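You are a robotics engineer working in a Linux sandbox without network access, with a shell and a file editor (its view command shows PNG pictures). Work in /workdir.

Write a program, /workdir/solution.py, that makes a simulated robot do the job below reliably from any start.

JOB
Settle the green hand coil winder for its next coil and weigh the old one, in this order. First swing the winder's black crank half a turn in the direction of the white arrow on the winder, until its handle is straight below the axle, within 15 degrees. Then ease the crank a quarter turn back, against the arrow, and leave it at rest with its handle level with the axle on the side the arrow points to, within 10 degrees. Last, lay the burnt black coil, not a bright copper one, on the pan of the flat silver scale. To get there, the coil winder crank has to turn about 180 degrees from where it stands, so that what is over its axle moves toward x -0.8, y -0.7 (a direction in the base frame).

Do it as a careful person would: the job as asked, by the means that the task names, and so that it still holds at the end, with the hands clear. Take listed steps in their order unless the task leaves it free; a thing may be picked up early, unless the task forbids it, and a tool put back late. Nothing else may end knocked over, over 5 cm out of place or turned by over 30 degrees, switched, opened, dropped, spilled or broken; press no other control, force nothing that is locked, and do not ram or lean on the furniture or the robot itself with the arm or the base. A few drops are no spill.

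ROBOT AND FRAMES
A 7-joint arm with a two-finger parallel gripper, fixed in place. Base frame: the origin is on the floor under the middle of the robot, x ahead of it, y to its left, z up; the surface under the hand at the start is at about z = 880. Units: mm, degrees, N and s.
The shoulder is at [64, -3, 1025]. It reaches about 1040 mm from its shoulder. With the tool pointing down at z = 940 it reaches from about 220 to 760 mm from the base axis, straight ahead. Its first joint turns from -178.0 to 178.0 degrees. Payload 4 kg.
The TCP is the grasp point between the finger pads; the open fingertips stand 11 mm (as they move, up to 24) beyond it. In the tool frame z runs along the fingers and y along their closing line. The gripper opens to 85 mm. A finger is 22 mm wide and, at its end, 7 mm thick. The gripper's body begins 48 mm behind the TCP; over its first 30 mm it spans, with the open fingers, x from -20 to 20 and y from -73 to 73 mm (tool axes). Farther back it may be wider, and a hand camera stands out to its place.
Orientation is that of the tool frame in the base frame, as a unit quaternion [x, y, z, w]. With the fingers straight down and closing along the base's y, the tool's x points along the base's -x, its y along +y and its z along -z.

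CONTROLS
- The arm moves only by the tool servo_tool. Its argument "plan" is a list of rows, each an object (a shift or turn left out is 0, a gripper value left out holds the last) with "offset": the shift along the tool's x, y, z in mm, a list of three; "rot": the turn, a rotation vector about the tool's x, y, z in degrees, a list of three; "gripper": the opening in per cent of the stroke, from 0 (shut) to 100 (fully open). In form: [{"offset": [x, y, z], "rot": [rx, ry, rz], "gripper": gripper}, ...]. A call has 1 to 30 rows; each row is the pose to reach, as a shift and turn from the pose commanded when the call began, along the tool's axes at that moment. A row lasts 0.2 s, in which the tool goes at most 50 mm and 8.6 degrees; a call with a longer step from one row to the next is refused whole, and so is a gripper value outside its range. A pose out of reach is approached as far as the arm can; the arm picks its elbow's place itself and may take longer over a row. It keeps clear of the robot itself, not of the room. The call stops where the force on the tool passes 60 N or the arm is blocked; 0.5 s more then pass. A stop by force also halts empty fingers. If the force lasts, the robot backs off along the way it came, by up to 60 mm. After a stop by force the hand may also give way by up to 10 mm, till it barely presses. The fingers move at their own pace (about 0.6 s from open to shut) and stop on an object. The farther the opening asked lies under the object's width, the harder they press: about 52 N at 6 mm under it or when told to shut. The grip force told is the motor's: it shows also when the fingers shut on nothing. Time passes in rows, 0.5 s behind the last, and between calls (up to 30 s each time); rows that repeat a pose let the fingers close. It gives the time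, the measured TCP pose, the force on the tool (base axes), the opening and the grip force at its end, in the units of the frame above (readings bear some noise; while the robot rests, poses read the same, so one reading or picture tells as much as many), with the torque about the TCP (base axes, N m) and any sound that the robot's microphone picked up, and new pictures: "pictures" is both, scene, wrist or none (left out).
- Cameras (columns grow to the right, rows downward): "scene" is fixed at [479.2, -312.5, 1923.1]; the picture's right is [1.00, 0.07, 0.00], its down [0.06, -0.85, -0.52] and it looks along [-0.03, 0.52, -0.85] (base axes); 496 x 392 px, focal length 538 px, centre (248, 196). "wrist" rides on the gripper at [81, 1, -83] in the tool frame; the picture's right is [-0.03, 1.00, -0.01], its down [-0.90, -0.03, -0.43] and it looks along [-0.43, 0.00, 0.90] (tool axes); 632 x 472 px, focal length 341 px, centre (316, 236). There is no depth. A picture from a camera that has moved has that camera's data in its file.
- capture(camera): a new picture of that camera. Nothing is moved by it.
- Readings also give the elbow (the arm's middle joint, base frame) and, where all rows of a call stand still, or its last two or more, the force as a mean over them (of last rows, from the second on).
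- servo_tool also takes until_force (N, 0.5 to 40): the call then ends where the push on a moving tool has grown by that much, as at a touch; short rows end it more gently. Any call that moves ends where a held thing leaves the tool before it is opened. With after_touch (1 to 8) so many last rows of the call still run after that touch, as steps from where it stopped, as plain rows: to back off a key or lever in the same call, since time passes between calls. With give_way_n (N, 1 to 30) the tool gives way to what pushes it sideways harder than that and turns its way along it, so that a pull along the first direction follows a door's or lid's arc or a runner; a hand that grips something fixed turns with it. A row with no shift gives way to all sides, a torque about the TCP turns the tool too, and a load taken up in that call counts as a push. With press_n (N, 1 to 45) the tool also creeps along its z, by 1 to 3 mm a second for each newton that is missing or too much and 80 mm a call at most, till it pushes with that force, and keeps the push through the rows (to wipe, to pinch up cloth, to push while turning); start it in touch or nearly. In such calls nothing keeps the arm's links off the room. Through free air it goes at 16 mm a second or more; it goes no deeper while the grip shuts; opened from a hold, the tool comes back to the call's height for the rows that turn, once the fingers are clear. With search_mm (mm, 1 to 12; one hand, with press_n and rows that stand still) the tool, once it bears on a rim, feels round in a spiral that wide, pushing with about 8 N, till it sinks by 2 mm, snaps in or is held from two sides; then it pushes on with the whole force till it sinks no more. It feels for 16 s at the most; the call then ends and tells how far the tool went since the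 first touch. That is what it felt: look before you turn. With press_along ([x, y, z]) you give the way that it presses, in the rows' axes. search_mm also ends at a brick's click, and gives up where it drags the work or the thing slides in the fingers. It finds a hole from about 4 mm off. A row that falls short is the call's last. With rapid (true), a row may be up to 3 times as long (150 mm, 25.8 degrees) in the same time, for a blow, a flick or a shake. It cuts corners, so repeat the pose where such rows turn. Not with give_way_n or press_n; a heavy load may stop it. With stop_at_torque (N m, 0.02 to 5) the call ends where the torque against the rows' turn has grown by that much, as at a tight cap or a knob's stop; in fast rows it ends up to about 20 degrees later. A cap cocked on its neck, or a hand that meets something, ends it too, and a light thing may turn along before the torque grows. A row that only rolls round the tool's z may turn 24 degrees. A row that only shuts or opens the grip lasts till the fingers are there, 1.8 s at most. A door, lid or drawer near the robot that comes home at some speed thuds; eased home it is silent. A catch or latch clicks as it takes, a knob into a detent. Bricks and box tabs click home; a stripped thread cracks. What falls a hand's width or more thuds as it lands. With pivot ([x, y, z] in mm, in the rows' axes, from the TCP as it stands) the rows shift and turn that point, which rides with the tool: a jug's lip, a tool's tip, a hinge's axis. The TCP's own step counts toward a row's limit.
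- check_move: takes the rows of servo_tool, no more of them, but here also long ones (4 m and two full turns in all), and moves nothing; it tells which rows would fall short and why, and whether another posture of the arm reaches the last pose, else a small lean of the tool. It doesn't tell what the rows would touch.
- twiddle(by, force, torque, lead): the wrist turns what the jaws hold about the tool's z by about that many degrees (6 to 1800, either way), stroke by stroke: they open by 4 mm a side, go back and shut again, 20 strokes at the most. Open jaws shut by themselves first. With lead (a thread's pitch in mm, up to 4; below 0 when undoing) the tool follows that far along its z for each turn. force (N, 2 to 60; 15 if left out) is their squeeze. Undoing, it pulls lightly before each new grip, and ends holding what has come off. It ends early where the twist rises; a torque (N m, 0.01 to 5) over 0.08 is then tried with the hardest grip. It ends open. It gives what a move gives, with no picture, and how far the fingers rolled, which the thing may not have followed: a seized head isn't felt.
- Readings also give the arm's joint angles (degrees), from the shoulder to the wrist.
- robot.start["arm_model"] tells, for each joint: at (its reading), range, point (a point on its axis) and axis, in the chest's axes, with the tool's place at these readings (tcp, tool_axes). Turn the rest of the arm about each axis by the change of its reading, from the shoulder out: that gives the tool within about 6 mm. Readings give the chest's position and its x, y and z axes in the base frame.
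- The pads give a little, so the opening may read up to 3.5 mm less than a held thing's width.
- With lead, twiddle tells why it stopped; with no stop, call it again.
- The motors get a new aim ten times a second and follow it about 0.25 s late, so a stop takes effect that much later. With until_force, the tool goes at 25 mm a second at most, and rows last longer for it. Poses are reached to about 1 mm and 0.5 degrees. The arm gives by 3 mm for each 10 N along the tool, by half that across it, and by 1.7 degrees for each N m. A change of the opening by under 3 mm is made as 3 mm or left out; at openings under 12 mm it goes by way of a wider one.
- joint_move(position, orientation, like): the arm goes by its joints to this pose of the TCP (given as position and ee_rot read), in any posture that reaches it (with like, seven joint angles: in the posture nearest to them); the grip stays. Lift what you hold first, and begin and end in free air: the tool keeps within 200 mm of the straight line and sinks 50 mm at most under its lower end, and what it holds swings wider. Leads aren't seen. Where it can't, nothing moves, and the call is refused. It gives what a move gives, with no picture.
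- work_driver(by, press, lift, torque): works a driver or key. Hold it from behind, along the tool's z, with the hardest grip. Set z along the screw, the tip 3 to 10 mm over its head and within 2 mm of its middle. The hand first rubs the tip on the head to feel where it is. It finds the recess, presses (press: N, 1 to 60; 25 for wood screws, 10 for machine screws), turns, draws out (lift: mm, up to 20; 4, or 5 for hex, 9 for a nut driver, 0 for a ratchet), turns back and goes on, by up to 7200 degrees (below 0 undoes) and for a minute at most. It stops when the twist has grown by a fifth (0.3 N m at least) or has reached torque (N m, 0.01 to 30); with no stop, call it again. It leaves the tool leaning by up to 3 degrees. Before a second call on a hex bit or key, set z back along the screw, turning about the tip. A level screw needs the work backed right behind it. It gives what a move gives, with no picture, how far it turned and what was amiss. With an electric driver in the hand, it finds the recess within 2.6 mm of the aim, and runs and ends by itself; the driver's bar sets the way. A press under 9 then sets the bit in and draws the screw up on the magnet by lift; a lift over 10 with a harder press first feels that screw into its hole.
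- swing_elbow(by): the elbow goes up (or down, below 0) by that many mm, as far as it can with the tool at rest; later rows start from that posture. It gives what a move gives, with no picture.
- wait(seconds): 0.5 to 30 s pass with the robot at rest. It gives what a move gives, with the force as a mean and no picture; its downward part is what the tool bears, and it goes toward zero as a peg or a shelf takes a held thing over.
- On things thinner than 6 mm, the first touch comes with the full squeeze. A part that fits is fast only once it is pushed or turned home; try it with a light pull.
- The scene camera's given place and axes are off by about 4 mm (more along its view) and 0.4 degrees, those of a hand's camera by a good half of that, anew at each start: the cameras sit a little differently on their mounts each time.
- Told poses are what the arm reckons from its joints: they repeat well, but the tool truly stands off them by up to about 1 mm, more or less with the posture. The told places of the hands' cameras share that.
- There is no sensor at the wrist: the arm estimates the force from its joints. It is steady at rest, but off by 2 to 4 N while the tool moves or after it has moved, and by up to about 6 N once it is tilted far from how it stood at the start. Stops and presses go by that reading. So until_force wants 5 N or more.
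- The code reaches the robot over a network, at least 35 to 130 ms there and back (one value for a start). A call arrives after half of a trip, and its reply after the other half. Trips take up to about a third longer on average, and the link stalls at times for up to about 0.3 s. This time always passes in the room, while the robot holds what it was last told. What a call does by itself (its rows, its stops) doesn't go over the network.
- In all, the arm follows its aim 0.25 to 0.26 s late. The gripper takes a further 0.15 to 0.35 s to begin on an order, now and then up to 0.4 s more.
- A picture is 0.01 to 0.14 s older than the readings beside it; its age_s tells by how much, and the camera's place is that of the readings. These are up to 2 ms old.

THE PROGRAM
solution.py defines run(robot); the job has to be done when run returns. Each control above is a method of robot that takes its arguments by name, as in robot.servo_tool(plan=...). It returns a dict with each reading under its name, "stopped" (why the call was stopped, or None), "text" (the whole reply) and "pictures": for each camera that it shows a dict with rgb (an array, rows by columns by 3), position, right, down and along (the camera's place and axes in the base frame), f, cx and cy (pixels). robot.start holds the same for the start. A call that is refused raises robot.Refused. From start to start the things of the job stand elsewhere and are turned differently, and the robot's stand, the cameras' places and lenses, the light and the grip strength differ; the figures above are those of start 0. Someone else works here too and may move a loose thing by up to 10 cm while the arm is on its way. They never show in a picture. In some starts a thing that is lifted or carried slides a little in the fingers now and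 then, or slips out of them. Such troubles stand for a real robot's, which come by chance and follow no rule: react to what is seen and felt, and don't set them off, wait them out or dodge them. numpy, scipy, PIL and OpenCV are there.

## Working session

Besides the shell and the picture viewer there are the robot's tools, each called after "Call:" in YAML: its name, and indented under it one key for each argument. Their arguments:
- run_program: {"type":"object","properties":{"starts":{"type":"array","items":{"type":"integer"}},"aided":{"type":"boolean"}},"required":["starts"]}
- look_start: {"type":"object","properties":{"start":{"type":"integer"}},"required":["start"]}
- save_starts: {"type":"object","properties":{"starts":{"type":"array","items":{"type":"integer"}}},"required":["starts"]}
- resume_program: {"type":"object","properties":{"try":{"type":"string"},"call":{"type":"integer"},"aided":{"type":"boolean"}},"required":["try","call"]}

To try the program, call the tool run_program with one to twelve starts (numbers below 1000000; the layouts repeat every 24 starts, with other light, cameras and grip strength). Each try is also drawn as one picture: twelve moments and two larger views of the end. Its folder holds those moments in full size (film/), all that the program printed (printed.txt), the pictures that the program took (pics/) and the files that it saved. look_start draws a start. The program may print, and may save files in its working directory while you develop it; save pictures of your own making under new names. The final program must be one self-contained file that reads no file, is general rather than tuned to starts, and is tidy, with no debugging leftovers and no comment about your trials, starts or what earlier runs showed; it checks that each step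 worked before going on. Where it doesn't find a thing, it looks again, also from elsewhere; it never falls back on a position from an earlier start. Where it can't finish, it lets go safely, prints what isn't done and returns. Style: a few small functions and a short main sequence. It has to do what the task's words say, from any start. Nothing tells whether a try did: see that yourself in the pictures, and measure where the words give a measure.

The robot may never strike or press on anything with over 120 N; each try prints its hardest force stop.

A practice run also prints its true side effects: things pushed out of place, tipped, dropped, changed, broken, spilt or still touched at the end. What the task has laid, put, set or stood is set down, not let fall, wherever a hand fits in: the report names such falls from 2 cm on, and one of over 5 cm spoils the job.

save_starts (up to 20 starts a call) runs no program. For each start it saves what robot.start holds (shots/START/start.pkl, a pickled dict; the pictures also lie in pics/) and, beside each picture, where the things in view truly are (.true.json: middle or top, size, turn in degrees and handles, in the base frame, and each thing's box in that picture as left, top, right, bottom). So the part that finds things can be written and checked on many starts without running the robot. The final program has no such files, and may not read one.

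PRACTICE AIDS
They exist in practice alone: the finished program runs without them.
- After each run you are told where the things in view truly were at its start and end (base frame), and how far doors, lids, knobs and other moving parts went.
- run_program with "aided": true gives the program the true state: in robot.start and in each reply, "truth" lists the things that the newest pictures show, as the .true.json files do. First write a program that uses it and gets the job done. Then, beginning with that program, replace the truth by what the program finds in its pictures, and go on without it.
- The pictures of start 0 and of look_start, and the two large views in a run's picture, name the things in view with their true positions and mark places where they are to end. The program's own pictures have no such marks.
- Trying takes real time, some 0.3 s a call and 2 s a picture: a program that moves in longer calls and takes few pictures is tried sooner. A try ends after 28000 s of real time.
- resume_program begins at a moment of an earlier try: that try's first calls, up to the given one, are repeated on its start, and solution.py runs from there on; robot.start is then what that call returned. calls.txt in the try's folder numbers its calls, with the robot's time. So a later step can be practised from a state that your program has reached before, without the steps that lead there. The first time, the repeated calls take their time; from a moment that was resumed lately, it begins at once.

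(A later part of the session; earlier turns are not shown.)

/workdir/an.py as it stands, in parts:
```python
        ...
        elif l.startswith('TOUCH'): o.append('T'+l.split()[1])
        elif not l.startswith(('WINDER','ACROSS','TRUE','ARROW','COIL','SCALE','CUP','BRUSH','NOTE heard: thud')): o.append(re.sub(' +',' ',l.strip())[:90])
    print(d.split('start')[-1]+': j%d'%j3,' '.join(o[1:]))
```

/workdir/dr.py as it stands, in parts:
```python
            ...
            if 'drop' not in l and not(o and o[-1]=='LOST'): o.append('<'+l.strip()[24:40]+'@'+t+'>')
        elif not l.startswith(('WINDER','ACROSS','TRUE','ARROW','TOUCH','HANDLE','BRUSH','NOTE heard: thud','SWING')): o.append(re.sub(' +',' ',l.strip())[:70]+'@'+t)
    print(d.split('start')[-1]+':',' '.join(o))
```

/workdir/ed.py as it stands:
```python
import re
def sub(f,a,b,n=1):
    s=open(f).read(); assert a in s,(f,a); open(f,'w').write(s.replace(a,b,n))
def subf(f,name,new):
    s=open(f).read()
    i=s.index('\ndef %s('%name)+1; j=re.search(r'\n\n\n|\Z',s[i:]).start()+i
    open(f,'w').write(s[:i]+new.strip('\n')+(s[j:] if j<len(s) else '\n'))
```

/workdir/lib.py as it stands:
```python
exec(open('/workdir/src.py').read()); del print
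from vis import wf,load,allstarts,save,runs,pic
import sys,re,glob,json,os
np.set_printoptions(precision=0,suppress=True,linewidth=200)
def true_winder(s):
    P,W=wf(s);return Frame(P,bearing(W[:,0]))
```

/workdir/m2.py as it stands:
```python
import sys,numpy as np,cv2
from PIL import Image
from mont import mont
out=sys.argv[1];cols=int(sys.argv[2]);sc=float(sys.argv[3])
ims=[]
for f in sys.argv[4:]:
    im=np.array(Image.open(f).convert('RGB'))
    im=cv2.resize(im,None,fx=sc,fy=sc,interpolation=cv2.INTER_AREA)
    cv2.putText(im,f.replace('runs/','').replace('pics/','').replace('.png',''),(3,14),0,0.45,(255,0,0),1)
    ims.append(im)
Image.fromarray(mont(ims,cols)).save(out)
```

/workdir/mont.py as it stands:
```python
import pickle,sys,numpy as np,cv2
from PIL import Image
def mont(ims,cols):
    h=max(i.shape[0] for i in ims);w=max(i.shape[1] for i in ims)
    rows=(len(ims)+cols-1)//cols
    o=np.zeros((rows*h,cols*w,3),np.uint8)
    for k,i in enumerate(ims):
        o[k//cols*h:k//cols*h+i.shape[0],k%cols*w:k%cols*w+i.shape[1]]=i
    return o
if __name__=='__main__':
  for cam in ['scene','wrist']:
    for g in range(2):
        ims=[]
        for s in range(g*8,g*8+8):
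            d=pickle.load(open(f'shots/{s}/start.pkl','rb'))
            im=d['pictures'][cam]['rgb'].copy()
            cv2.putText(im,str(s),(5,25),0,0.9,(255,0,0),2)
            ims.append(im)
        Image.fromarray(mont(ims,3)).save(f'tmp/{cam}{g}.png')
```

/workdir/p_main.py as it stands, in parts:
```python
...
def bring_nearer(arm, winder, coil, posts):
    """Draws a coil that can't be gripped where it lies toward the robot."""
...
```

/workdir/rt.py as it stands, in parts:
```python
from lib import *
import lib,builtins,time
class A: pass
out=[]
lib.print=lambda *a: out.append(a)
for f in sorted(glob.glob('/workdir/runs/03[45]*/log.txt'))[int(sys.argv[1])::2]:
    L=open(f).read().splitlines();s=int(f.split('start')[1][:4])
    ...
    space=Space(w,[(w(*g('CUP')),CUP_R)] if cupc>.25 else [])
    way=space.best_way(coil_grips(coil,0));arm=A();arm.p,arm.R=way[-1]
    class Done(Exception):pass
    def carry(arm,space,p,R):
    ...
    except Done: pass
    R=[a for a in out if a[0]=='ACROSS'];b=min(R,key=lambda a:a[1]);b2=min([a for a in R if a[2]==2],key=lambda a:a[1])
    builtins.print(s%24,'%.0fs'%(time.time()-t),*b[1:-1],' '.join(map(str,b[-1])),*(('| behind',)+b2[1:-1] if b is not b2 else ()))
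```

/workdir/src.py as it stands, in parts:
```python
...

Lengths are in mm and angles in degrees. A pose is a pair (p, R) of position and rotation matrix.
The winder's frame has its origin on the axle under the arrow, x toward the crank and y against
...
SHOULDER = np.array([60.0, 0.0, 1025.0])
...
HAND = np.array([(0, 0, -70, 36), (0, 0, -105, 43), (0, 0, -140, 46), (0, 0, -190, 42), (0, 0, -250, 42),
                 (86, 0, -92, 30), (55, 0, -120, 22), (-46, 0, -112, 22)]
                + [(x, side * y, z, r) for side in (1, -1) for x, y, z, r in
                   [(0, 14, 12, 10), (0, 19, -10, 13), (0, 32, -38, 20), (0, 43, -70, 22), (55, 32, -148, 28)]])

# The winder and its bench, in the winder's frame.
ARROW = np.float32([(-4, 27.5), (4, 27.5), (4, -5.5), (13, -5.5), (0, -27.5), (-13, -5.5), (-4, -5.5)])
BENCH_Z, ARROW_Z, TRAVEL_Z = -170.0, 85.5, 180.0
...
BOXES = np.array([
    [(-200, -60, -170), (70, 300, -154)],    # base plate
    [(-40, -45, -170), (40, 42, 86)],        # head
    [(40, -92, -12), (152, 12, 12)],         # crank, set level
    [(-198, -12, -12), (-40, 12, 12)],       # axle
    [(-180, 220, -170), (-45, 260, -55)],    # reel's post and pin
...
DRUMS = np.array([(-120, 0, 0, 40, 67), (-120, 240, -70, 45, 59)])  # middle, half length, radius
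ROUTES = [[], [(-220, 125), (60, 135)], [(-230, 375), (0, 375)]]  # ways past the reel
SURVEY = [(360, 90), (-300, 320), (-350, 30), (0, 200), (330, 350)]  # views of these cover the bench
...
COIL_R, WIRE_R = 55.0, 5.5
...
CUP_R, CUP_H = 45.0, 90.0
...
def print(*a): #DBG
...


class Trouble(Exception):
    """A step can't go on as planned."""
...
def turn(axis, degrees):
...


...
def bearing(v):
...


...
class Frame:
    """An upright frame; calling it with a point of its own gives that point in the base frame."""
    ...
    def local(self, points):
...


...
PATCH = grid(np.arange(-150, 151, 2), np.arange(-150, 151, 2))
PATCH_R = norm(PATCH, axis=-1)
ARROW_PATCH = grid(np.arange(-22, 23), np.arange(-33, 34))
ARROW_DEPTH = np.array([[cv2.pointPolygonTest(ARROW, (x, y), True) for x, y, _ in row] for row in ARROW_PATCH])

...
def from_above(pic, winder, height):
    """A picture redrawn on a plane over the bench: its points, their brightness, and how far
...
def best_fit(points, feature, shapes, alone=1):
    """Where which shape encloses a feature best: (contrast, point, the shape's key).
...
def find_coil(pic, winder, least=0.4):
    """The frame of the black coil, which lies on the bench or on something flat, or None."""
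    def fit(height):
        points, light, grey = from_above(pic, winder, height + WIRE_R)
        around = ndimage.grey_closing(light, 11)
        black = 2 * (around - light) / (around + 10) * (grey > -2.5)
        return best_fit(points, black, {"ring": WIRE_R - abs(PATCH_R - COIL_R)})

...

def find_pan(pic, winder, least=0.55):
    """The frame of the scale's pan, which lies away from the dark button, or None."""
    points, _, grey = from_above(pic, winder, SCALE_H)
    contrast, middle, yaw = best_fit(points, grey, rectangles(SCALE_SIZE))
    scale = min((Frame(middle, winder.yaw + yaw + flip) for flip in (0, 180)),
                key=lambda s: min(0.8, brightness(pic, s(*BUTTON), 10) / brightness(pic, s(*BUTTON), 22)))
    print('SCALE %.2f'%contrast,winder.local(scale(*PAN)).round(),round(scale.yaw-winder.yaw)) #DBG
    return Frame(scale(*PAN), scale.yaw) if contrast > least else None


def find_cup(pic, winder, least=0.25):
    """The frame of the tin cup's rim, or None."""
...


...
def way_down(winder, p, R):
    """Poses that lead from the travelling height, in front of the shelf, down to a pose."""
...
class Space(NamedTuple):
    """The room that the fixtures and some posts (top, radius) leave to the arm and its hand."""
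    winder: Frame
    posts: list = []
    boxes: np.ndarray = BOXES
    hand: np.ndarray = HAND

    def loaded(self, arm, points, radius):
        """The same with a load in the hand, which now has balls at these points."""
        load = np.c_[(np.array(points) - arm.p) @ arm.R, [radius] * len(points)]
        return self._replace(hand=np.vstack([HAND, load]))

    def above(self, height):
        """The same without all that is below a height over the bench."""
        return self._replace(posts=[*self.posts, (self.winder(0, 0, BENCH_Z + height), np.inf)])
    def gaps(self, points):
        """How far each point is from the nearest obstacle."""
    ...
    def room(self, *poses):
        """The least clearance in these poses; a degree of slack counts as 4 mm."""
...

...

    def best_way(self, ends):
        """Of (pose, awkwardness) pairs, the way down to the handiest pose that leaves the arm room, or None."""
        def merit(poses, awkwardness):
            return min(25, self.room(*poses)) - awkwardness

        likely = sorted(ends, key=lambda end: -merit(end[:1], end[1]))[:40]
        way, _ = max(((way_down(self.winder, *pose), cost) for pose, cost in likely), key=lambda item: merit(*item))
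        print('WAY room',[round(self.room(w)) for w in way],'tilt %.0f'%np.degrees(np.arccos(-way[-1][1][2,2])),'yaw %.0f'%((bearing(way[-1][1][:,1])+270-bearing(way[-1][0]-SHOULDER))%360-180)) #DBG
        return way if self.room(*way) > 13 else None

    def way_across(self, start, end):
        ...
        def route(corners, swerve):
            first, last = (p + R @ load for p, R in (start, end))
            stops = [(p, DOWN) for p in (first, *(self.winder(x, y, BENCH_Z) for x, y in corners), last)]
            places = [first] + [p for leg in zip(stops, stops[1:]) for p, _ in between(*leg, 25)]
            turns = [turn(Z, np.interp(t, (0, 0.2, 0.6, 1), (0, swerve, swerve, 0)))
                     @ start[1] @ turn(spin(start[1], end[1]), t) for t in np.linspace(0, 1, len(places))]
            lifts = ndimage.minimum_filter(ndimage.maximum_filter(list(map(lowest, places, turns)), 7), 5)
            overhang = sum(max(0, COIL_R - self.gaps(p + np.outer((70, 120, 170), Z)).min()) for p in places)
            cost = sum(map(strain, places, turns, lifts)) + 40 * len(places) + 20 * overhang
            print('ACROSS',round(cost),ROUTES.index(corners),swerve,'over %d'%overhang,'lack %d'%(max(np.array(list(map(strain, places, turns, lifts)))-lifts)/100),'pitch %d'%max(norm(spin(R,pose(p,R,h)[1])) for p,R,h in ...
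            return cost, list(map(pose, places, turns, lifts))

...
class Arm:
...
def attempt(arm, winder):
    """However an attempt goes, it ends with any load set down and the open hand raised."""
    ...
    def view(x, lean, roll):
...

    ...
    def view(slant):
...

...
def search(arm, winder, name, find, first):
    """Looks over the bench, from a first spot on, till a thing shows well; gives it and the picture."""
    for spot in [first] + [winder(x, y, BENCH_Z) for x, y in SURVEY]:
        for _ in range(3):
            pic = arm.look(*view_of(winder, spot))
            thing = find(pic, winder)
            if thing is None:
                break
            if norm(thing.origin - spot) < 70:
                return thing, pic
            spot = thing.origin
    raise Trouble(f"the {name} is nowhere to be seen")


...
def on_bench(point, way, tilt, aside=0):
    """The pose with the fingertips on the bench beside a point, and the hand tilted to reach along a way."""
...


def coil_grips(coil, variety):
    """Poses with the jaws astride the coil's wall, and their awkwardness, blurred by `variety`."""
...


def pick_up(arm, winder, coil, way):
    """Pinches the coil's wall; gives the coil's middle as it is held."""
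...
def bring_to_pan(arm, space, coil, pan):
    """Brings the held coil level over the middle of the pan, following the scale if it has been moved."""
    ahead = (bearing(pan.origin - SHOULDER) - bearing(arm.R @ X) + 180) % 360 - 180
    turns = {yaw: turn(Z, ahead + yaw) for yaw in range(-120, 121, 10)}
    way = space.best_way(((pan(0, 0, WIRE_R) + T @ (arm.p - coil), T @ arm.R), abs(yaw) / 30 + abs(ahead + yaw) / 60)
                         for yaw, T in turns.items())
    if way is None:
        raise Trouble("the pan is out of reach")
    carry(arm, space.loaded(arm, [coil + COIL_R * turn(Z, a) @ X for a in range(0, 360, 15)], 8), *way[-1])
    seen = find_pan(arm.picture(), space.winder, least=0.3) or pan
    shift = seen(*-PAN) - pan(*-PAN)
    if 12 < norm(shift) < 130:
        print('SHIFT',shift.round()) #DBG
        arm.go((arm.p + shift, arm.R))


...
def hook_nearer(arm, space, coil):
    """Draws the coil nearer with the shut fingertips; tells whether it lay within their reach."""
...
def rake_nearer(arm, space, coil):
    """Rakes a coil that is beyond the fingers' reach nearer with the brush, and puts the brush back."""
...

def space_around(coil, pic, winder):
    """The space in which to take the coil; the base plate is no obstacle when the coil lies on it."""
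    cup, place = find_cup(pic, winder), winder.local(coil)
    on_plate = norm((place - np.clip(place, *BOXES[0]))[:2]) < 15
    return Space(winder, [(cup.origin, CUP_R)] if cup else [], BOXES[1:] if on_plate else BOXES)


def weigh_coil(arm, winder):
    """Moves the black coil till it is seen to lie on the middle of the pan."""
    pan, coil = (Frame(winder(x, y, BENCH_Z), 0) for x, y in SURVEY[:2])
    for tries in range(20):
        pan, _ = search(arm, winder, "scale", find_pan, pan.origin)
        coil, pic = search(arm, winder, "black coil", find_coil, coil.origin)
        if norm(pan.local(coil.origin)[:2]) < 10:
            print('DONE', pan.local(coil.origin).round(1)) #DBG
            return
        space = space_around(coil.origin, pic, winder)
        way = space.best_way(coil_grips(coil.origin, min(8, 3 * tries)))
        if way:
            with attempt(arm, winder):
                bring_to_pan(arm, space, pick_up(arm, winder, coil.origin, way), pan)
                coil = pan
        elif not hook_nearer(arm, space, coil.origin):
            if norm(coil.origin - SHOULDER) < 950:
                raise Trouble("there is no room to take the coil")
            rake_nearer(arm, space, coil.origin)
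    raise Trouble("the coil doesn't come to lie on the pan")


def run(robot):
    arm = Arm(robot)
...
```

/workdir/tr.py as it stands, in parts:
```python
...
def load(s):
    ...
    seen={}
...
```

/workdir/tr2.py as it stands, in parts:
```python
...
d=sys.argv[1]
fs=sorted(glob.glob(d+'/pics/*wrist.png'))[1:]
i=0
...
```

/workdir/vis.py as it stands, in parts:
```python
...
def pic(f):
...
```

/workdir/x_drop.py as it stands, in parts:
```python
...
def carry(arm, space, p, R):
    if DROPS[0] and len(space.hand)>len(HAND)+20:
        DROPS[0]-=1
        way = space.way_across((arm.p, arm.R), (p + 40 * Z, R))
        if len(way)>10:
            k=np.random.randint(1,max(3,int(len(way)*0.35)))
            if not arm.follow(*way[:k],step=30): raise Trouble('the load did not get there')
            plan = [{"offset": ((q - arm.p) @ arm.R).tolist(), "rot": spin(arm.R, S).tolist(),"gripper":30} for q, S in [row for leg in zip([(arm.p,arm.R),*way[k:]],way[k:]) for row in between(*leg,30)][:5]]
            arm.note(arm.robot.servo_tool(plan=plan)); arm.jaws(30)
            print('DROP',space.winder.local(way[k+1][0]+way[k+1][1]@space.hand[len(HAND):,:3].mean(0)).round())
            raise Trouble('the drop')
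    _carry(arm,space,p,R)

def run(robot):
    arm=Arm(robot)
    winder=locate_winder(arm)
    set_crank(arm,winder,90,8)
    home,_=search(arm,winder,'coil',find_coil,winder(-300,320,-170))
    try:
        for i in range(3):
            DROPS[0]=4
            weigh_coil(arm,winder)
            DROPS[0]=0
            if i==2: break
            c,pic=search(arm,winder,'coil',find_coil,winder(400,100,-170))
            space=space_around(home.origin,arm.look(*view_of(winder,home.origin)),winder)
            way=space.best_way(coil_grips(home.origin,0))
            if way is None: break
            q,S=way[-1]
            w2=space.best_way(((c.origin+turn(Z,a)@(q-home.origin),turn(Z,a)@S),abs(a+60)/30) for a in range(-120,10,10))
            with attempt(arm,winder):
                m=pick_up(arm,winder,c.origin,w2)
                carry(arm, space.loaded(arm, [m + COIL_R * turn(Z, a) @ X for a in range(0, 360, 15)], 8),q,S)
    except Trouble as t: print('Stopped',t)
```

View /workdir/tmp/a.png

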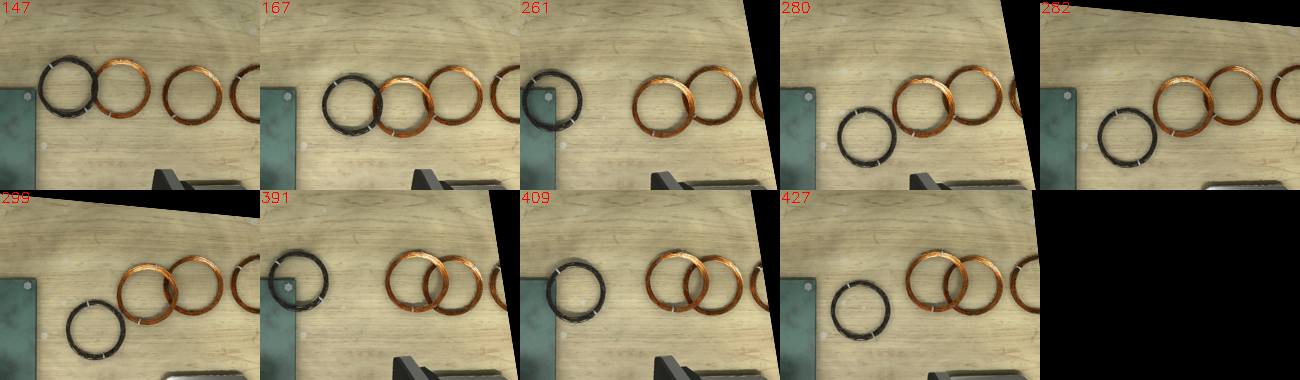

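```bash
cd /workdir && python3 - <<'E'
from lib import *
w=true_winder(1023)
L=open('runs/040_start1023/log.txt').read().splitlines()
for i,l in enumerate(L):
    if l.startswith('TOUCH'):
        n=L[i+1]
        if n.startswith('t ') and float(n.split(' g ')[1].split()[1])>10:
            p=w.local(np.array(eval(re.search(r' p (\[.*?\])',n)[1])))
            if p[0]>0 and p[1]>130:
                A=[x for x in L[i:i+16] if x.startswith('ACROSS')]
                print(n.split()[1],l,p,L[i+2][:40],'|',min(A,key=lambda a:int(a.split()[1]))[:80])
E
sed -n '148,166p' runs/040_start1023/calls.txt | cut -c1-110; ls runs/040_start1023/pics/1[56]*png;  python3 m2.py /tmp/a.png 2 1 $(ls runs/040_start1023/pics/15*png | tail -2)
```

```text
266.8 TOUCH 1.0/1 [ 189.  301. -144.] COIL 0.42 [ 136.  302. -164.] | ACROSS 680 0 0 over 0 lack 0 pitch 0 [0, 0, 0, 0, 0, 0, 0, 0, 0]
298.6 TOUCH -8.2/-5 [ 129.  263. -145.] COIL 0.37 [ 184.  278. -156.] | ACROSS 600 0 0 over 0 lack 0 pitch 0 [0, 0, 0, 0, 0, 0, 0, 0]
483.6 TOUCH -7.9/0 [ 119.  285. -143.] COIL 0.40 [  66.  290. -156.] | ACROSS 760 0 0 over 0 lack 0 pitch 0 [0, 0, 0, 0, 0, 0, 0, 0, 0, 0]
517.7 TOUCH 1.4/-1 [ 227.  191. -144.] COIL 0.55 [ 178.  214. -164.] | ACROSS 560 0 0 over 0 lack 0 pitch 0 [0, 0, 0, 0, 0, 0, 0]
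546.9 TOUCH 0.8/-4 [ 136.  213. -144.] COIL 0.49 [ 192.  208. -164.] | ACROSS 520 0 0 over 0 lack 0 pitch 0 [0, 0, 0, 0, 0, 0, 0]
694.7 TOUCH 0.5/5 [  34.  352. -143.] COIL 0.53 [ -14.  378. -164.] | ACROSS 960 0 0 over 0 lack 0 pitch 0 [0, 0, 0, 0, 0, 0, 0, 0, 0, 0, 0, 0]
730.9 TOUCH -8.0/0 [ 131.  303. -144.] COIL 0.43 [  80.  306. -156.] | ACROSS 760 0 0 over 0 lack 0 pitch 0 [0, 0, 0, 0, 0, 0, 0, 0, 0, 0]
763.9 TOUCH -15.1/-8 [ 165.  288. -142.] COIL 0.34 [ 110.  288. -156.] | ACROSS 720 0 0 over 0 lack 0 pitch 0 [0, 0, 0, 0, 0, 0, 0, 0, 0]
795.8 TOUCH 1.3/-6 [ 213.  255. -144.] COIL 0.53 [ 162.  248. -164.] | ACROSS 600 0 0 over 0 lack 0 pitch 0 [0, 0, 0, 0, 0, 0, 0, 0]
148 315.9 s servo_tool
149 317.5 s servo_tool
150 317.6 s capture
151 319.0 s servo_tool
152 319.1 s capture
153 320.9 s servo_tool
154 321.0 s capture
155 322.7 s servo_tool
156 322.8 s capture
157 328.2 s servo_tool
158 329.9 s joint_move
159 330.0 s capture
160 331.8 s servo_tool
161 336.6 s servo_tool
162 338.6 s joint_move
163 342.0 s servo_tool
164 342.1 s capture
165 345.5 s servo_tool
166 346.7 s servo_tool
runs/040_start1023/pics/152_wrist.png
runs/040_start1023/pics/155_wrist.png
runs/040_start1023/pics/164_wrist.png
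runs/040_start1023/pics/167_wrist.png
```

View /tmp/a.png

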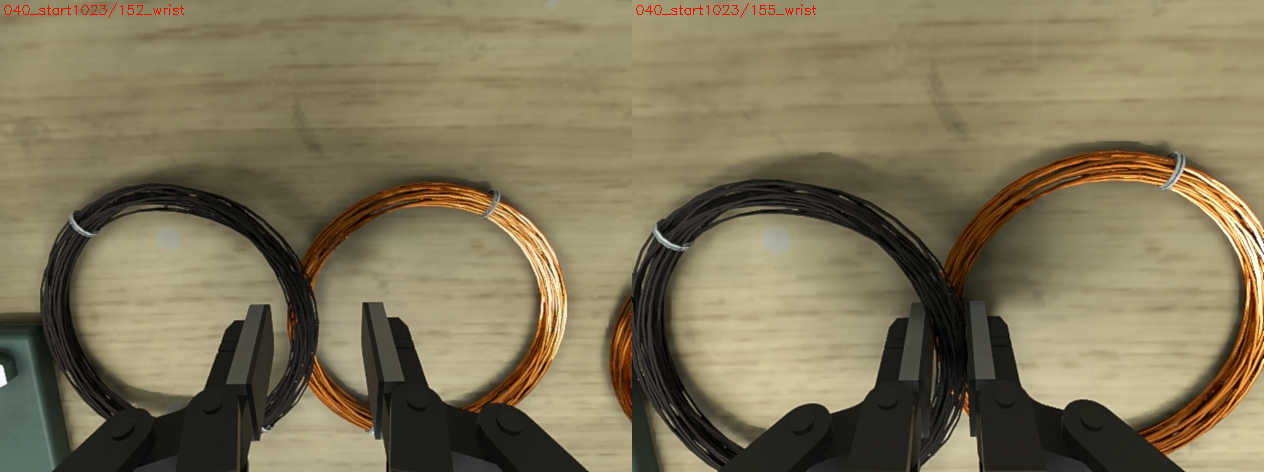

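```bash
cd /workdir && cp src.py src_v2.py && python3 - <<'E'
from ed import *
f='src.py'
sub(f,'[(-230, 375), (0, 375)]]','[(-230, 375), (0, 375), (130, 190)]]')
sub(f,'''PATCH_R = norm(PATCH, axis=-1)
''','''PATCH_R = norm(PATCH, axis=-1)
RING = {"ring": WIRE_R - abs(PATCH_R - COIL_R)}
''')
sub(f,'''best_fit(points, black, {"ring": WIRE_R - abs(PATCH_R - COIL_R)})''','best_fit(points, black, RING)')
sub(f,'''def find_pan(''','''def find_neighbour(pic, winder, coil, least=0.35):
    """The frame of a copper coil that lies next to the black one, or None."""
    points, _, grey = from_above(pic, winder, WIRE_R)
    contrast, middle, _ = best_fit(points, (grey < -2.5) & (norm(points - coil, axis=-1) < 200), RING)
    print('COPPER %.2f'%contrast,winder.local(middle).round()) #DBG
    return Frame(middle, 0) if contrast > least else None


def find_pan(''')
sub(f,'''    hand: np.ndarray = HAND
''','''    margin: float = 13
    hand: np.ndarray = HAND
''')
sub(f,'self.room(*way) > 13 else','self.room(*way) > self.margin else')
sub(f,'''            cost = sum(map(strain, places, turns, lifts)) + 40 * len(places) + 20 * overhang
''','''            too_far = sum(max(0, norm(p - SHOULDER) - 860) for p in places)
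            cost = sum(map(strain, places, turns, lifts)) + 40 * len(places) + 20 * (overhang + too_far)
''')
sub(f,"'over %d'%overhang,","'over %d'%overhang,'far %d'%too_far,")
subf(f,'space_around','''
def space_around(coil, pic, winder):
    """The space in which to take the coil; the base plate is no obstacle when the coil lies on it."""
    things = [(find_cup(pic, winder), CUP_R), (find_neighbour(pic, winder, coil), COIL_R + WIRE_R)]
    place = winder.local(coil)
    on_plate = norm((place - np.clip(place, *BOXES[0]))[:2]) < 15
    return Space(winder, [(thing.origin, radius) for thing, radius in things if thing], BOXES[int(on_plate):])
''')
E
sed -i 's/b2=min(\[a for a in R if a\[2\]==2\],key=lambda a:a\[1\])/b2=min([a for a in R if (a[2]==2)!=(b[2]==2)],key=lambda a:a[1])/; s/builtins.print(s%24.*/builtins.print(s%24,*b[1:-1],"|",*b2[1:-1])/' rt.py; (python3 rt.py 0 > /tmp/r0 & python3 rt.py 1 > /tmp/r1; wait); cat /tmp/r0 /tmp/r1 | sort -n
python3 - <<'E'
from lib import *
import lib
for d in sorted(glob.glob('runs/040*'))+sorted(glob.glob('runs/038*')):
    s=int(d.split('start')[-1]);w=true_winder(s);o=[]
    for f in sorted(glob.glob(d+'/pics/*wrist.png'))[8:]:
        p=pic(f)
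        if w.local(p['position'])[2]<200: continue
        out=[];lib.print=lambda *a:out.append(a)
        c=find_coil(p,w)
        if c and w.local(c.origin)[0]>-150 and w.local(c.origin)[1]>170:
            find_neighbour(p,w,c.origin); o.append('%s%s'%(out[-1][0][8:],re.sub(' +',' ',str(out[-1][1][:2].astype(int))) if float(out[-1][0][7:])>.3 else ''))
    print(s,*o)
E
```

```text
0 3446 0 -40 over 0 far 0 lack 6 pitch 10 | 4406 2 40 over 2 far 0 lack 6 pitch 0
1 2709 2 -40 over 2 far 0 lack 2 pitch 8 | 8487 1 -40 over 160 far 0 lack 0 pitch 1
2 8062 1 -40 over 160 far 0 lack 1 pitch 7 | 11436 2 0 over 2 far 416 lack 0 pitch 28
3 2788 2 0 over 2 far 0 lack 0 pitch 0 | 2798 0 0 over 28 far 0 lack 0 pitch 0
5 1788 2 -40 over 2 far 0 lack 0 pitch 15 | 7667 1 -40 over 160 far 0 lack 0 pitch 1
6 7447 1 40 over 160 far 0 lack 0 pitch 5 | 9107 2 40 over 2 far 290 lack 4 pitch 28
7 3568 2 -40 over 2 far 0 lack 0 pitch 0 | 4354 0 40 over 61 far 0 lack 0 pitch 0
8 2809 2 -40 over 2 far 0 lack 1 pitch 15 | 8807 1 40 over 160 far 0 lack 0 pitch 2
9 2788 2 -40 over 2 far 0 lack 0 pitch 0 | 7716 0 40 over 220 far 0 lack 0 pitch 0
10 2968 2 0 over 2 far 0 lack 0 pitch 18 | 7627 1 -40 over 160 far 0 lack 0 pitch 10
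11 7187 1 -40 over 160 far 0 lack 0 pitch 8 | 7915 2 -40 over 2 far 201 lack 2 pitch 38
12 3137 2 -40 over 2 far 19 lack 2 pitch 28 | 8376 1 -40 over 160 far 0 lack 2 pitch 10
13 2848 2 0 over 2 far 0 lack 0 pitch 0 | 5767 0 40 over 135 far 0 lack 0 pitch 0
14 2000 0 0 over 0 far 0 lack 0 pitch 0 | 3558 2 0 over 2 far 13 lack 0 pitch 0
15 3482 2 -40 over 2 far 0 lack 3 pitch 16 | 8187 1 -40 over 160 far 0 lack 0 pitch 0
16 2788 2 40 over 2 far 0 lack 0 pitch 6 | 8800 0 40 over 247 far 0 lack 3 pitch 7
17 2327 2 -40 over 2 far 0 lack 4 pitch 14 | 7647 1 -40 over 160 far 0 lack 0 pitch 0
18 2768 2 0 over 2 far 0 lack 0 pitch 0 | 7752 1 -40 over 160 far 0 lack 2 pitch 0
19 8883 1 -40 over 160 far 1 lack 0 pitch 42 | 165459 2 40 over 2 far 4343 lack 65 pitch 60
20 3324 0 0 over 24 far 0 lack 2 pitch 0 | 3362 2 0 over 2 far 0 lack 2 pitch 0
21 2913 2 -40 over 2 far 0 lack 0 pitch 12 | 9007 1 -40 over 160 far 0 lack 0 pitch 5
22 3925 2 -40 over 2 far 23 lack 5 pitch 24 | 7307 1 -40 over 160 far 0 lack 0 pitch 4
23 8149 1 40 over 160 far 7 lack 0 pitch 8 | 47457 2 0 over 2 far 2110 lack 4 pitch 36
1009 .23 .22 .47[160 340] .49[160 340] .86[160 342] .78[160 340] .82[160 340] .83[150 346] .83[150 344] .33[150 342] .33[150 344] .81[150 344] .83[152 344] .81[150 346] .78[152 344] .81[150 344] .26 .24 .51[146 346] .53[146 346] .61[146 346] .81[146 346]
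1010 .33[-90 254] .30 .27 .17
1019
1023 .23 .30 .23 .23 .85[242 304] .64[240 304] .80[240 304] .72[282 270] .70[284 266] .27 .25 .33[282 264] .30 .83[284 270] .71[284 266] .78[284 266] .74[292 274] .76[294 272] .33[-86 248] .14 .24 .23 .43[310 300] .40[310 298] .55[310 302] .57[310 298]
1011 .31[-118 234] .27 .30 .28
1022 .21 .24 .25 .00 .35[244 432] .25 .48[244 434]
1024
1025 .18
1026
1035
1048
268
```

```bash
cd /workdir && python3 - <<'E'
from ed import *
f='src.py'
sub(f,'coil, least=0.35','coil, least=0.45')
subf(f,'weigh_coil','''
def weigh_coil(arm, winder):
    """Moves the black coil till it has been laid on the pan and is seen to lie on its middle."""
    pan, coil = (Frame(winder(x, y, BENCH_Z), 0) for x, y in SURVEY[:2])
    for tries in range(20):
        laid = coil is pan
        pan, _ = search(arm, winder, "scale", find_pan, pan.origin)
        coil, pic = search(arm, winder, "black coil", find_coil, coil.origin)
        if laid and norm(pan.local(coil.origin)[:2]) < 10:
            print('DONE', pan.local(coil.origin).round(1)) #DBG
            return
        space = space_around(coil.origin, pic, winder)
        grips = list(coil_grips(coil.origin, min(8, 3 * tries)))
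        way = space.best_way(grips)
        if way or not bring_nearer(arm, space, coil.origin):
            way = way or space.best_way(grips, least=0)
            if way is None:
                raise Trouble("there is no room to take the coil")
            with attempt(arm, winder):
                bring_to_pan(arm, space, pick_up(arm, winder, coil.origin, way), pan)
                coil = pan
    raise Trouble("the coil doesn't come to lie on the pan")
''')
sub(f,'''    margin: float = 13
''','')
sub(f,'self.room(*way) > self.margin else','self.room(*way) > least else')
sub(f,'def best_way(self, ends):','def best_way(self, ends, least=13):')
sub(f,'''def space_around(''','''def bring_nearer(arm, space, coil):
    """Draws the coil nearer with the fingers or, from far off, with the brush; tells whether it did."""
    if hook_nearer(arm, space, coil):
        return True
    far_off = norm(coil - SHOULDER) > 920
    if far_off:
        rake_nearer(arm, space, coil)
    return far_off


def space_around(''')
E
sed -i 's/k=np.random.randint(1,max(3,int(len(way)\*0.35)))/xs=[space.winder.local(q+S@space.hand[len(HAND):,:3].mean(0))[0] for q,S in way]; ks=[i for i,x in enumerate(xs) if -240<x<-20 and i>0] or [1,2,3]; k=np.random.choice(ks)/; s/DROPS\[0\]=4/DROPS[0]=2/; s/range(3):/range(4):/; s/if i==2/if i==3/; s/winder,90,8)/winder,90,4)/' x_drop.py; cat src.py x_drop.py > solution.py; python3 -c "import solution"
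```

```text
(no output)
```

Call:
run_program:
  starts: [1010,1014,1019,1031]
  aided: true

```text
start 1010: the program ran to its end; ended at 1067 s after 502 calls; force stops 0; side effects: burnt coil was dropped, not set down; picture: runs/041_start1010/film.png
truly, at the start (base frame, mm): coil winder crank middle [376.0, -399.0, 1057.0], turned to 0.0 degrees (shut 0.0, open 360.0); burnt black coil middle [698.0, -439.0, 886.0], turned 126.0 degrees; wire scale pan top [53.0, -795.0, 898.0], turned -145.0 degrees; varnish brush middle [553.0, -158.0, 889.0], turned 179.0 degrees
truly, at the end (base frame, mm): coil winder crank middle [371.0, -395.0, 1051.0], turned to 89.9 degrees (shut 0.0, open 360.0); burnt black coil middle [51.0, -791.0, 904.0], turned 61.0 degrees; wire scale pan top [52.0, -795.0, 898.0], turned -145.0 degrees; wire scale tare button middle [-52.0, -741.0, 900.0], slid to -0.0 (shut 0.0, open 2.0); wire scale middle [42.0, -780.0, 889.0], turned -145.0 degrees
truly, parts that move: coil winder crank turns from 0 (shut) to 360 (open) degrees: 0 at the start, 0 to 89.9 on the way, 89.9 at the end; winder wire reel turns from 0 (shut) to 360 (open) degrees: 0 at the start, 0 to 89.9 on the way, 89.9 at the end; wire scale tare button slides from 0 (shut) to 2 (open) mm: -0 at the start, -0 to -0 on the way, -0 at the end; turn counter hand turns from 0 (shut) to 360 (open) degrees: 0 at the start, 0 to 0.9 on the way, 0.9 at the end; vice jaw slides from 0 (shut) to 80 (open) mm: -0 at the start, -0 to -0 on the way, -0 at the end

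start 1014: the program ran to its end; ended at 814 s after 403 calls; force stops 0; side effects: coil was pushed out of place; burnt coil was dropped, not set down; picture: runs/041_start1014/film.png
truly, at the start (base frame, mm): coil winder crank middle [498.0, -232.0, 1058.0], turned to 0.0 degrees (shut 0.0, open 360.0); burnt black coil middle [829.0, -209.0, 887.0], turned -170.0 degrees; wire scale pan top [240.0, -558.0, 899.0], turned -129.0 degrees; turn counter hand middle [399.0, -273.0, 1095.0], turned to 0.0 degrees (shut 0.0, open 360.0); wire scale tare button middle [124.0, -536.0, 900.0], slid to -0.0 (shut 0.0, open 2.0); wire scale middle [226.0, -547.0, 890.0], turned -129.0 degrees
truly, at the end (base frame, mm): coil winder crank middle [493.0, -228.0, 1051.0], turned to 89.6 degrees (shut 0.0, open 360.0); burnt black coil middle [238.0, -554.0, 905.0], turned 53.0 degrees; wire scale pan top [238.0, -559.0, 899.0], turned -129.0 degrees; wire scale middle [224.0, -547.0, 890.0], turned -129.0 degrees; wire scale tare button middle [123.0, -536.0, 900.0], slid to -0.0 (shut 0.0, open 2.0)
truly, parts that move: coil winder crank turns from 0 (shut) to 360 (open) degrees: 0 at the start, -0.5 to 89.6 on the way, 89.6 at the end; turn counter hand turns from 0 (shut) to 360 (open) degrees: 0 at the start, 0 to 0.9 on the way, 0.9 at the end; wire scale tare button slides from 0 (shut) to 2 (open) mm: -0 at the start, -0 to -0 on the way, -0 at the end; winder wire reel turns from 0 (shut) to 360 (open) degrees: 0 at the start, -0.5 to 89.6 on the way, 89.6 at the end; vice jaw slides from 0 (shut) to 80 (open) mm: -0 at the start, -0 to -0 on the way, -0 at the end; vice screw bar turns from 0 (shut) to 200 (open) degrees: -0 at the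 start, -0 to -0 on the way, -0 at the end

start 1019: the program ran to its end; ended at 128 s after 69 calls; force stops 0; side effects: burnt coil was dropped, not set down; burnt black coil was let fall 10 cm into its place; picture: runs/041_start1019/film.png
truly, at the start (base frame, mm): coil winder crank middle [546.0, 3.0, 1053.0], turned to 0.0 degrees (shut 0.0, open 360.0); burnt black coil middle [594.0, 169.0, 882.0], turned -102.0 degrees; wire scale pan top [575.0, -412.0, 894.0], turned -100.0 degrees; turn counter hand middle [497.0, -92.0, 1090.0], turned to 0.0 degrees (shut 0.0, open 360.0); varnish brush middle [546.0, 289.0, 885.0], turned -179.0 degrees
truly, at the end (base frame, mm): coil winder crank middle [540.0, 4.0, 1046.0], turned to 90.7 degrees (shut 0.0, open 360.0); burnt black coil middle [966.0, -6.0, 882.0], turned -163.0 degrees; winder wire reel middle [787.0, 13.0, 976.0], turned to 90.7 degrees (shut 0.0, open 360.0)
truly, parts that move: coil winder crank turns from 0 (shut) to 360 (open) degrees: 0 at the start, 0 to 90.7 on the way, 90.7 at the end; turn counter hand turns from 0 (shut) to 360 (open) degrees: 0 at the start, 0 to 0.9 on the way, 0.9 at the end; winder wire reel turns from 0 (shut) to 360 (open) degrees: 0 at the start, 0 to 90.7 on the way, 90.7 at the end; wire scale tare button slides from 0 (shut) to 2 (open) mm: -0 at the start, -0 to -0 on the way, -0 at the end

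start 1031: the program ran to its end; ended at 419 s after 202 calls; force stops 0; side effects: burnt coil was dropped, not set down; picture: runs/041_start1031/film.png
truly, at the start (base frame, mm): coil winder crank middle [647.0, 67.0, 1057.0], turned to 0.0 degrees (shut 0.0, open 360.0); burnt black coil middle [790.0, 243.0, 886.0], turned -98.0 degrees; wire scale pan top [695.0, -419.0, 898.0], turned -90.0 degrees
truly, at the end (base frame, mm): coil winder crank middle [641.0, 66.0, 1050.0], turned to 90.9 degrees (shut 0.0, open 360.0); wire scale pan top [695.0, -419.0, 898.0], turned -90.0 degrees; wound copper coil middle [957.0, -253.0, 886.0], turned -149.0 degrees; wire scale middle [677.0, -419.0, 889.0], turned -90.0 degrees; wound copper coil middle [966.0, -386.0, 886.0], turned 92.0 degrees
truly, parts that move: coil winder crank turns from 0 (shut) to 360 (open) degrees: 0 at the start, -0.2 to 90.9 on the way, 90.9 at the end; winder wire reel turns from 0 (shut) to 360 (open) degrees: 0 at the start, -0.2 to 90.9 on the way, 90.9 at the end; turn counter hand turns from 0 (shut) to 360 (open) degrees: 0 at the start, 0 to 0.9 on the way, 0.9 at the end; wire scale tare button slides from 0 (shut) to 2 (open) mm: -0 at the start, -0 to -0 on the way, -0 at the end
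```

```bash
cd /workdir && sed -i "s/'SWING'))/'SWING','COPPER'))/" dr.py && sed -i "s/'CUP','BRUSH'/'CUP','COPPER','BRUSH'/" an.py && python3 dr.py 041
```

```text
1010: →-274,274 D-33,135,109 →12,136 D56,128,-33 →48,148 W-40 <pan is out of re@169> →50,146 DONE →410,4 →-274,274 D-33,135,109 SHORT@320 joint 4 at its end (1  →4,180 W-40 <pan is out of re@349> →8,184 W-40 <pan is out of re@379> →10,186 D77,160,-108 →134,192 DONE →410,6 →-276,276 <coil has moved.@544> →-296,348 D-127,128,94 →-324,132 W-40 <pan is out of re@618> →-326,136 D-103,133,107 SHORT@667 joint 4 at its end (1  →-404,162 W-40 <pan is out of re@695> →-402,164 W-40 <pan is out of re@732> →-402,168 W-40 <pan is out of re@769> →-398,174 W-40 <pan is out of re@806> →-398,178 DONE →408,6 →-278,274 D-220,127,110 SHORT@966 joint 4 at its end (1  →-254,176 D-127,129,92 →-296,14 DONE
1014: →-344,228 D-173,127,94 →-214,50 D-34,137,102 SHORT@139 joint 4 at its end (1  →154,182 DONE →312,36 →-348,230 D-220,125,94 →-234,134 D-151,129,111 SHORT@319 joint 4 at its end (1  →-290,-28 DONE →314,40 →-348,232 D-33,132,94 →-18,134(5 looks) D49,116,114 →132,80 DONE →312,40 →-348,232 D-127,128,94 →-390,-32 D-1,391,-61 →-38,424(4 looks) W12 W18 DRAG →136,394 DONE
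1019: →-268,44 D-70,393,-63 →-110,424(4 looks) W-4 W-1 W-4 Stopped there is no room to take the coil@128
1031: →-264,162 <coil has moved.@78> →-324,222 D-10,133,73 →-22,136 D43,133,-82 →10,152 DONE →388,6 →-268,166 D-127,132,98 SHORT@320 joint 4 at its end (1  →-276,126 D-128,137,108 →-590,446(4 looks) W-40 W-40 Stopped the brush is nowhere to be seen@419
```

```bash
cd /workdir && python3 - <<'E'
from ed import *
f='src.py'
subf(f,'find_neighbour','''
def copper_coils(pic, winder, least=0.45):
    """The middles of the copper coils in view."""
    points, _, grey = from_above(pic, winder, WIRE_R)
    copper = grey < -2.5
    while True:
        contrast, middle, _ = best_fit(points, copper, RING)
        print('COPPER %.2f'%contrast,winder.local(middle).round()) #DBG
        if contrast < least:
            return
        yield middle
        copper &= norm(points - middle, axis=-1) > COIL_R + 2 * WIRE_R
''')
subf(f,'space_around','''
def space_around(coil, pic, winder):
    """The space in which to take the coil; the base plate is no obstacle when the coil lies on it."""
    cup, place = find_cup(pic, winder), winder.local(coil)
    posts = [(middle, COIL_R + WIRE_R) for middle in copper_coils(pic, winder)]
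    if cup:
        posts.append((cup.origin, CUP_R))
    on_plate = norm((place - np.clip(place, *BOXES[0]))[:2]) < 15
    return Space(winder, posts, BOXES[1:] if on_plate else BOXES)
''')
subf(f,'coil_grips','''
def coil_grips(space, coil, pan, variety):
    """Poses with the jaws astride the coil's wall that will also do on the pan,
    and their awkwardness, blurred by `variety`."""
    def grip(place, yaw):
        return on_bench(place, bearing(place - SHOULDER) + yaw, tilt, side * COIL_R)

    for tilt, side in product(range(0, 61, 6), (1, -1)):
        if any(space.room(*way_down(space.winder, *grip(pan, yaw))) > 17 for yaw in HAND_YAWS):
            for yaw in HAND_YAWS:
                yield grip(coil, yaw), abs(tilt - 15) / 6 + abs(yaw) / 30 + np.random.uniform(0, variety)
''')
sub(f,'for yaw in range(-120, 121, 10)}','for yaw in HAND_YAWS}')
sub(f,'''
# The winder and its bench''','''HAND_YAWS = sorted(range(-120, 121, 10), key=abs)  # from the way the arm reaches

# The winder and its bench''')
sub(f,'coil_grips(coil.origin, min(8, 3 * tries))','coil_grips(space, coil.origin, pan(0, 0, WIRE_R), min(8, 3 * tries))')
sub(f,'20 * (overhang + too_far)','20 * overhang + 50 * too_far')
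sub('x_drop.py','coil_grips(home.origin,0)','coil_grips(space,home.origin,c.origin,0)')
sub('rt.py','coil_grips(coil,0)','coil_grips(space,coil,pan(0,0,WIRE_R),0)')
E
cat > pz.py <<'E'
from lib import *
import builtins, lib
from multiprocessing import Pool
class A: pass
class Done(Exception):pass
def carry(*a): raise Done
lib.carry=carry; lib.print=lambda *a:0
def f(s):
    w=true_winder(s); d,T=load(s); o=''
    c0=np.array(T['burnt black coil']['centre']);p0=np.array(T['wire scale pan']['top'])
    sp=Space(w)
    for k in (0,1):
      for a in range(0,360,45):
        sh=w.R@turn(Z,a)@X*100
        c=c0+sh*(k==0);pan=Frame(p0+sh*(k==1),0)
        if w.local(c)[1]>437 or sp.gaps(c[None])[0]<60: o+='-';continue
        way=sp.best_way(coil_grips(sp,c,pan(0,0,WIRE_R),0))
        if way is None: o+='N';continue
        arm=A();arm.p,arm.R=way[-1]
        try: bring_to_pan(arm,sp,c,pan)
        except Done: o+='.'
        except Trouble: o+='P'
      o+=' '
    return '%d %s'%(s,o)
if __name__=='__main__':
  with Pool() as P: print(*P.map(f,range(24)),sep='| ')
E
time python3 pz.py
```

```text
0 .---.--- ........ | 1 .---...- ........ | 2 --.....- ........ | 3 .---.--- ........ | 4 N---NNNN NNNNNNNN | 5 -.-....- ........ | 6 -....... ........ | 7 .---..-- ........ | 8 -.-....- ........ | 9 .---..-- ........ | 10 .---N... NNNNNNNN | 11 --.....- ........ | 12 --.....- ........ | 13 .---...- ........ | 14 .---.--- ........ | 15 -.....-- ........ | 16 -.-...-- ........ | 17 --.....- ........ | 18 .---...- ........ | 19 --.....- ........ | 20 -......- ........ | 21 -......- ........ | 22 N---N... NNNNNNNN | 23 --.....- ........ 
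real	1m37.737s
user	3m7.294s
sys	0m0.189s
```

```bash
cd /workdir && sed -i 's/-240<x<-20 and/-200<x<120 and/; s/range(4):/range(3):/; s/if i==3/if i==2/; s/DROPS\[0\]=2/DROPS[0]=3/' x_drop.py; cat src.py x_drop.py > solution.py; python3 -c "import solution"
```

```text
(no output)
```

Call:
run_program:
  starts: [1019,1020,1023,1009,1027]
  aided: true

```text
start 1019: the program ran to its end; ended at 655 s after 331 calls; force stops 0; side effects: burnt coil was dropped, not set down; picture: runs/042_start1019/film.png
truly, at the start (base frame, mm): coil winder crank middle [546.0, 3.0, 1053.0], turned to 0.0 degrees (shut 0.0, open 360.0); burnt black coil middle [594.0, 169.0, 882.0], turned -102.0 degrees; wire scale pan top [575.0, -412.0, 894.0], turned -100.0 degrees; turn counter hand middle [497.0, -92.0, 1090.0], turned to 0.0 degrees (shut 0.0, open 360.0); varnish brush middle [546.0, 289.0, 885.0], turned -179.0 degrees
truly, at the end (base frame, mm): coil winder crank middle [540.0, 4.0, 1047.0], turned to 82.1 degrees (shut 0.0, open 360.0); burnt black coil middle [569.0, -415.0, 900.0], turned -36.0 degrees; wire scale pan top [571.0, -416.0, 894.0], turned -102.0 degrees; wire scale tare button middle [458.0, -449.0, 895.0], slid to -0.0 (shut 0.0, open 2.0); wire scale middle [553.0, -413.0, 885.0], turned -102.0 degrees
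truly, parts that move: coil winder crank turns from 0 (shut) to 360 (open) degrees: 0 at the start, 0 to 91.2 on the way, 82.1 at the end; turn counter hand turns from 0 (shut) to 360 (open) degrees: 0 at the start, 0 to 0.9 on the way, 0.9 at the end; winder wire reel turns from 0 (shut) to 360 (open) degrees: 0 at the start, 0 to 91.2 on the way, 82.1 at the end; wire scale tare button slides from 0 (shut) to 2 (open) mm: -0 at the start, -0 to -0 on the way, -0 at the end

start 1020: the program ran to its end; ended at 525 s after 266 calls; force stops 0; side effects: coil was pushed out of place; picture: runs/042_start1020/film.png
truly, at the start (base frame, mm): coil winder crank middle [523.0, 75.0, 1058.0], turned to 0.0 degrees (shut 0.0, open 360.0); burnt black coil middle [770.0, 275.0, 887.0], turned 17.0 degrees; wire scale pan top [581.0, -422.0, 900.0], turned -83.0 degrees
truly, at the end (base frame, mm): coil winder crank middle [517.0, 75.0, 1052.0], turned to 89.9 degrees (shut 0.0, open 360.0); burnt black coil middle [580.0, -421.0, 905.0], turned -104.0 degrees; wire scale pan top [582.0, -422.0, 900.0], turned -83.0 degrees; wire scale middle [564.0, -424.0, 891.0], turned -83.0 degrees; wire scale tare button middle [486.0, -490.0, 901.0], slid to -0.0 (shut 0.0, open 2.0)
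truly, parts that move: coil winder crank turns from 0 (shut) to 360 (open) degrees: 0 at the start, 0 to 89.9 on the way, 89.9 at the end; winder wire reel turns from 0 (shut) to 360 (open) degrees: 0 at the start, 0 to 89.9 on the way, 89.9 at the end; turn counter hand turns from 0 (shut) to 360 (open) degrees: 0 at the start, 0 to 0.9 on the way, 0.9 at the end; wire scale tare button slides from 0 (shut) to 2 (open) mm: -0 at the start, -0 to -0 on the way, -0 at the end; baking oven door turns from 0 (shut) to 110 (open) degrees: 0 at the start, 0 to 0 on the way, 0 at the end

start 1023: the program ran to its end; ended at 682 s after 328 calls; force stops 0; side effects: none; picture: runs/042_start1023/film.png
truly, at the start (base frame, mm): coil winder crank middle [142.0, 412.0, 1055.0], turned to 0.0 degrees (shut 0.0, open 360.0); burnt black coil middle [272.0, 758.0, 884.0], turned 76.0 degrees; wire scale pan top [505.0, 62.0, 897.0], turned -45.0 degrees; wire scale middle [492.0, 49.0, 888.0], turned -45.0 degrees; wound copper coil middle [593.0, 378.0, 884.0], turned -160.0 degrees; wire scale tare button middle [470.0, -51.0, 898.0], slid to -0.0 (shut 0.0, open 2.0)
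truly, at the end (base frame, mm): coil winder crank middle [138.0, 408.0, 1049.0], turned to 91.5 degrees (shut 0.0, open 360.0); burnt black coil middle [503.0, 65.0, 902.0], turned 46.0 degrees; wire scale pan top [505.0, 63.0, 897.0], turned -45.0 degrees; wire scale middle [492.0, 50.0, 888.0], turned -45.0 degrees; wire scale tare button middle [471.0, -50.0, 898.0], slid to -0.0 (shut 0.0, open 2.0)
truly, parts that move: coil winder crank turns from 0 (shut) to 360 (open) degrees: 0 at the start, 0 to 91.5 on the way, 91.5 at the end; wire scale tare button slides from 0 (shut) to 2 (open) mm: -0 at the start, -0 to -0 on the way, -0 at the end; winder wire reel turns from 0 (shut) to 360 (open) degrees: 0 at the start, 0 to 91.5 on the way, 91.5 at the end; turn counter hand turns from 0 (shut) to 360 (open) degrees: 0 at the start, 0 to 0.9 on the way, 0.9 at the end; baking oven door turns from 0 (shut) to 110 (open) degrees: 0 at the start, 0 to 0 on the way, 0 at the end

start 1009: the program ran to its end; ended at 648 s after 323 calls; force stops 0; side effects: coil was pushed out of place; burnt coil was dropped, not set down; picture: runs/042_start1009/film.png
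truly, at the start (base frame, mm): coil winder crank middle [346.0, -272.0, 1047.0], turned to 0.0 degrees (shut 0.0, open 360.0); burnt black coil middle [728.0, -455.0, 876.0], turned 0.0 degrees; wire scale pan top [55.0, -568.0, 889.0], turned -151.0 degrees; turn counter hand middle [243.0, -298.0, 1084.0], turned to 0.0 degrees (shut 0.0, open 360.0); wire scale middle [47.0, -552.0, 880.0], turned -151.0 degrees; wire scale tare button middle [-43.0, -503.0, 890.0], slid to -0.0 (shut 0.0, open 2.0)
truly, at the end (base frame, mm): coil winder crank middle [342.0, -267.0, 1041.0], turned to 88.2 degrees (shut 0.0, open 360.0); burnt black coil middle [55.0, -567.0, 894.0], turned -41.0 degrees; wire scale pan top [55.0, -568.0, 889.0], turned -151.0 degrees; wire scale middle [47.0, -552.0, 880.0], turned -151.0 degrees; wire scale tare button middle [-43.0, -503.0, 890.0], slid to -0.0 (shut 0.0, open 2.0)
truly, parts that move: coil winder crank turns from 0 (shut) to 360 (open) degrees: 0 at the start, -1 to 88.2 on the way, 88.2 at the end; turn counter hand turns from 0 (shut) to 360 (open) degrees: 0 at the start, 0 to 0.9 on the way, 0.9 at the end; wire scale tare button slides from 0 (shut) to 2 (open) mm: -0 at the start, -0 to -0 on the way, -0 at the end; winder wire reel turns from 0 (shut) to 360 (open) degrees: 0 at the start, -1 to 88.2 on the way, 88.2 at the end

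start 1027: the program ran to its end; ended at 822 s after 335 calls; force stops 0; side effects: varnish brush was pushed out of place; burnt coil was dropped, not set down; picture: runs/042_start1027/film.png
truly, at the start (base frame, mm): coil winder crank middle [325.0, 637.0, 1052.0], turned to 0.0 degrees (shut 0.0, open 360.0); burnt black coil middle [186.0, 736.0, 881.0], turned -10.0 degrees; wire scale pan top [685.0, 413.0, 894.0], turned -39.0 degrees; turn counter hand middle [372.0, 541.0, 1089.0], turned to 0.0 degrees (shut 0.0, open 360.0)
truly, at the end (base frame, mm): coil winder crank middle [321.0, 632.0, 1046.0], turned to 89.3 degrees (shut 0.0, open 360.0); burnt black coil middle [686.0, 411.0, 899.0], turned 150.0 degrees; wire scale pan top [686.0, 412.0, 894.0], turned -39.0 degrees; wire scale tare button middle [664.0, 297.0, 895.0], slid to -0.0 (shut 0.0, open 2.0); wire scale middle [675.0, 398.0, 885.0], turned -39.0 degrees
truly, parts that move: coil winder crank turns from 0 (shut) to 360 (open) degrees: 0 at the start, -0.1 to 89.3 on the way, 89.3 at the end; turn counter hand turns from 0 (shut) to 360 (open) degrees: 0 at the start, 0 to 0.9 on the way, 0.9 at the end; winder wire reel turns from 0 (shut) to 360 (open) degrees: 0 at the start, -0.1 to 89.3 on the way, 89.3 at the end; wire scale tare button slides from 0 (shut) to 2 (open) mm: -0 at the start, -0 to -0 on the way, -0 at the end; vice jaw slides from 0 (shut) to 80 (open) mm: -0 at the start, -0 to -0 on the way, -0 at the end; vice screw bar turns from 0 (shut) to 200 (open) degrees: -0 at the start, -0 to -0 on the way, -0 at the end; left side bench drawer slides from 0 (shut) to 415 (open) mm: 0 at the start, 0 to 0 on the way, 0 at the end
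```

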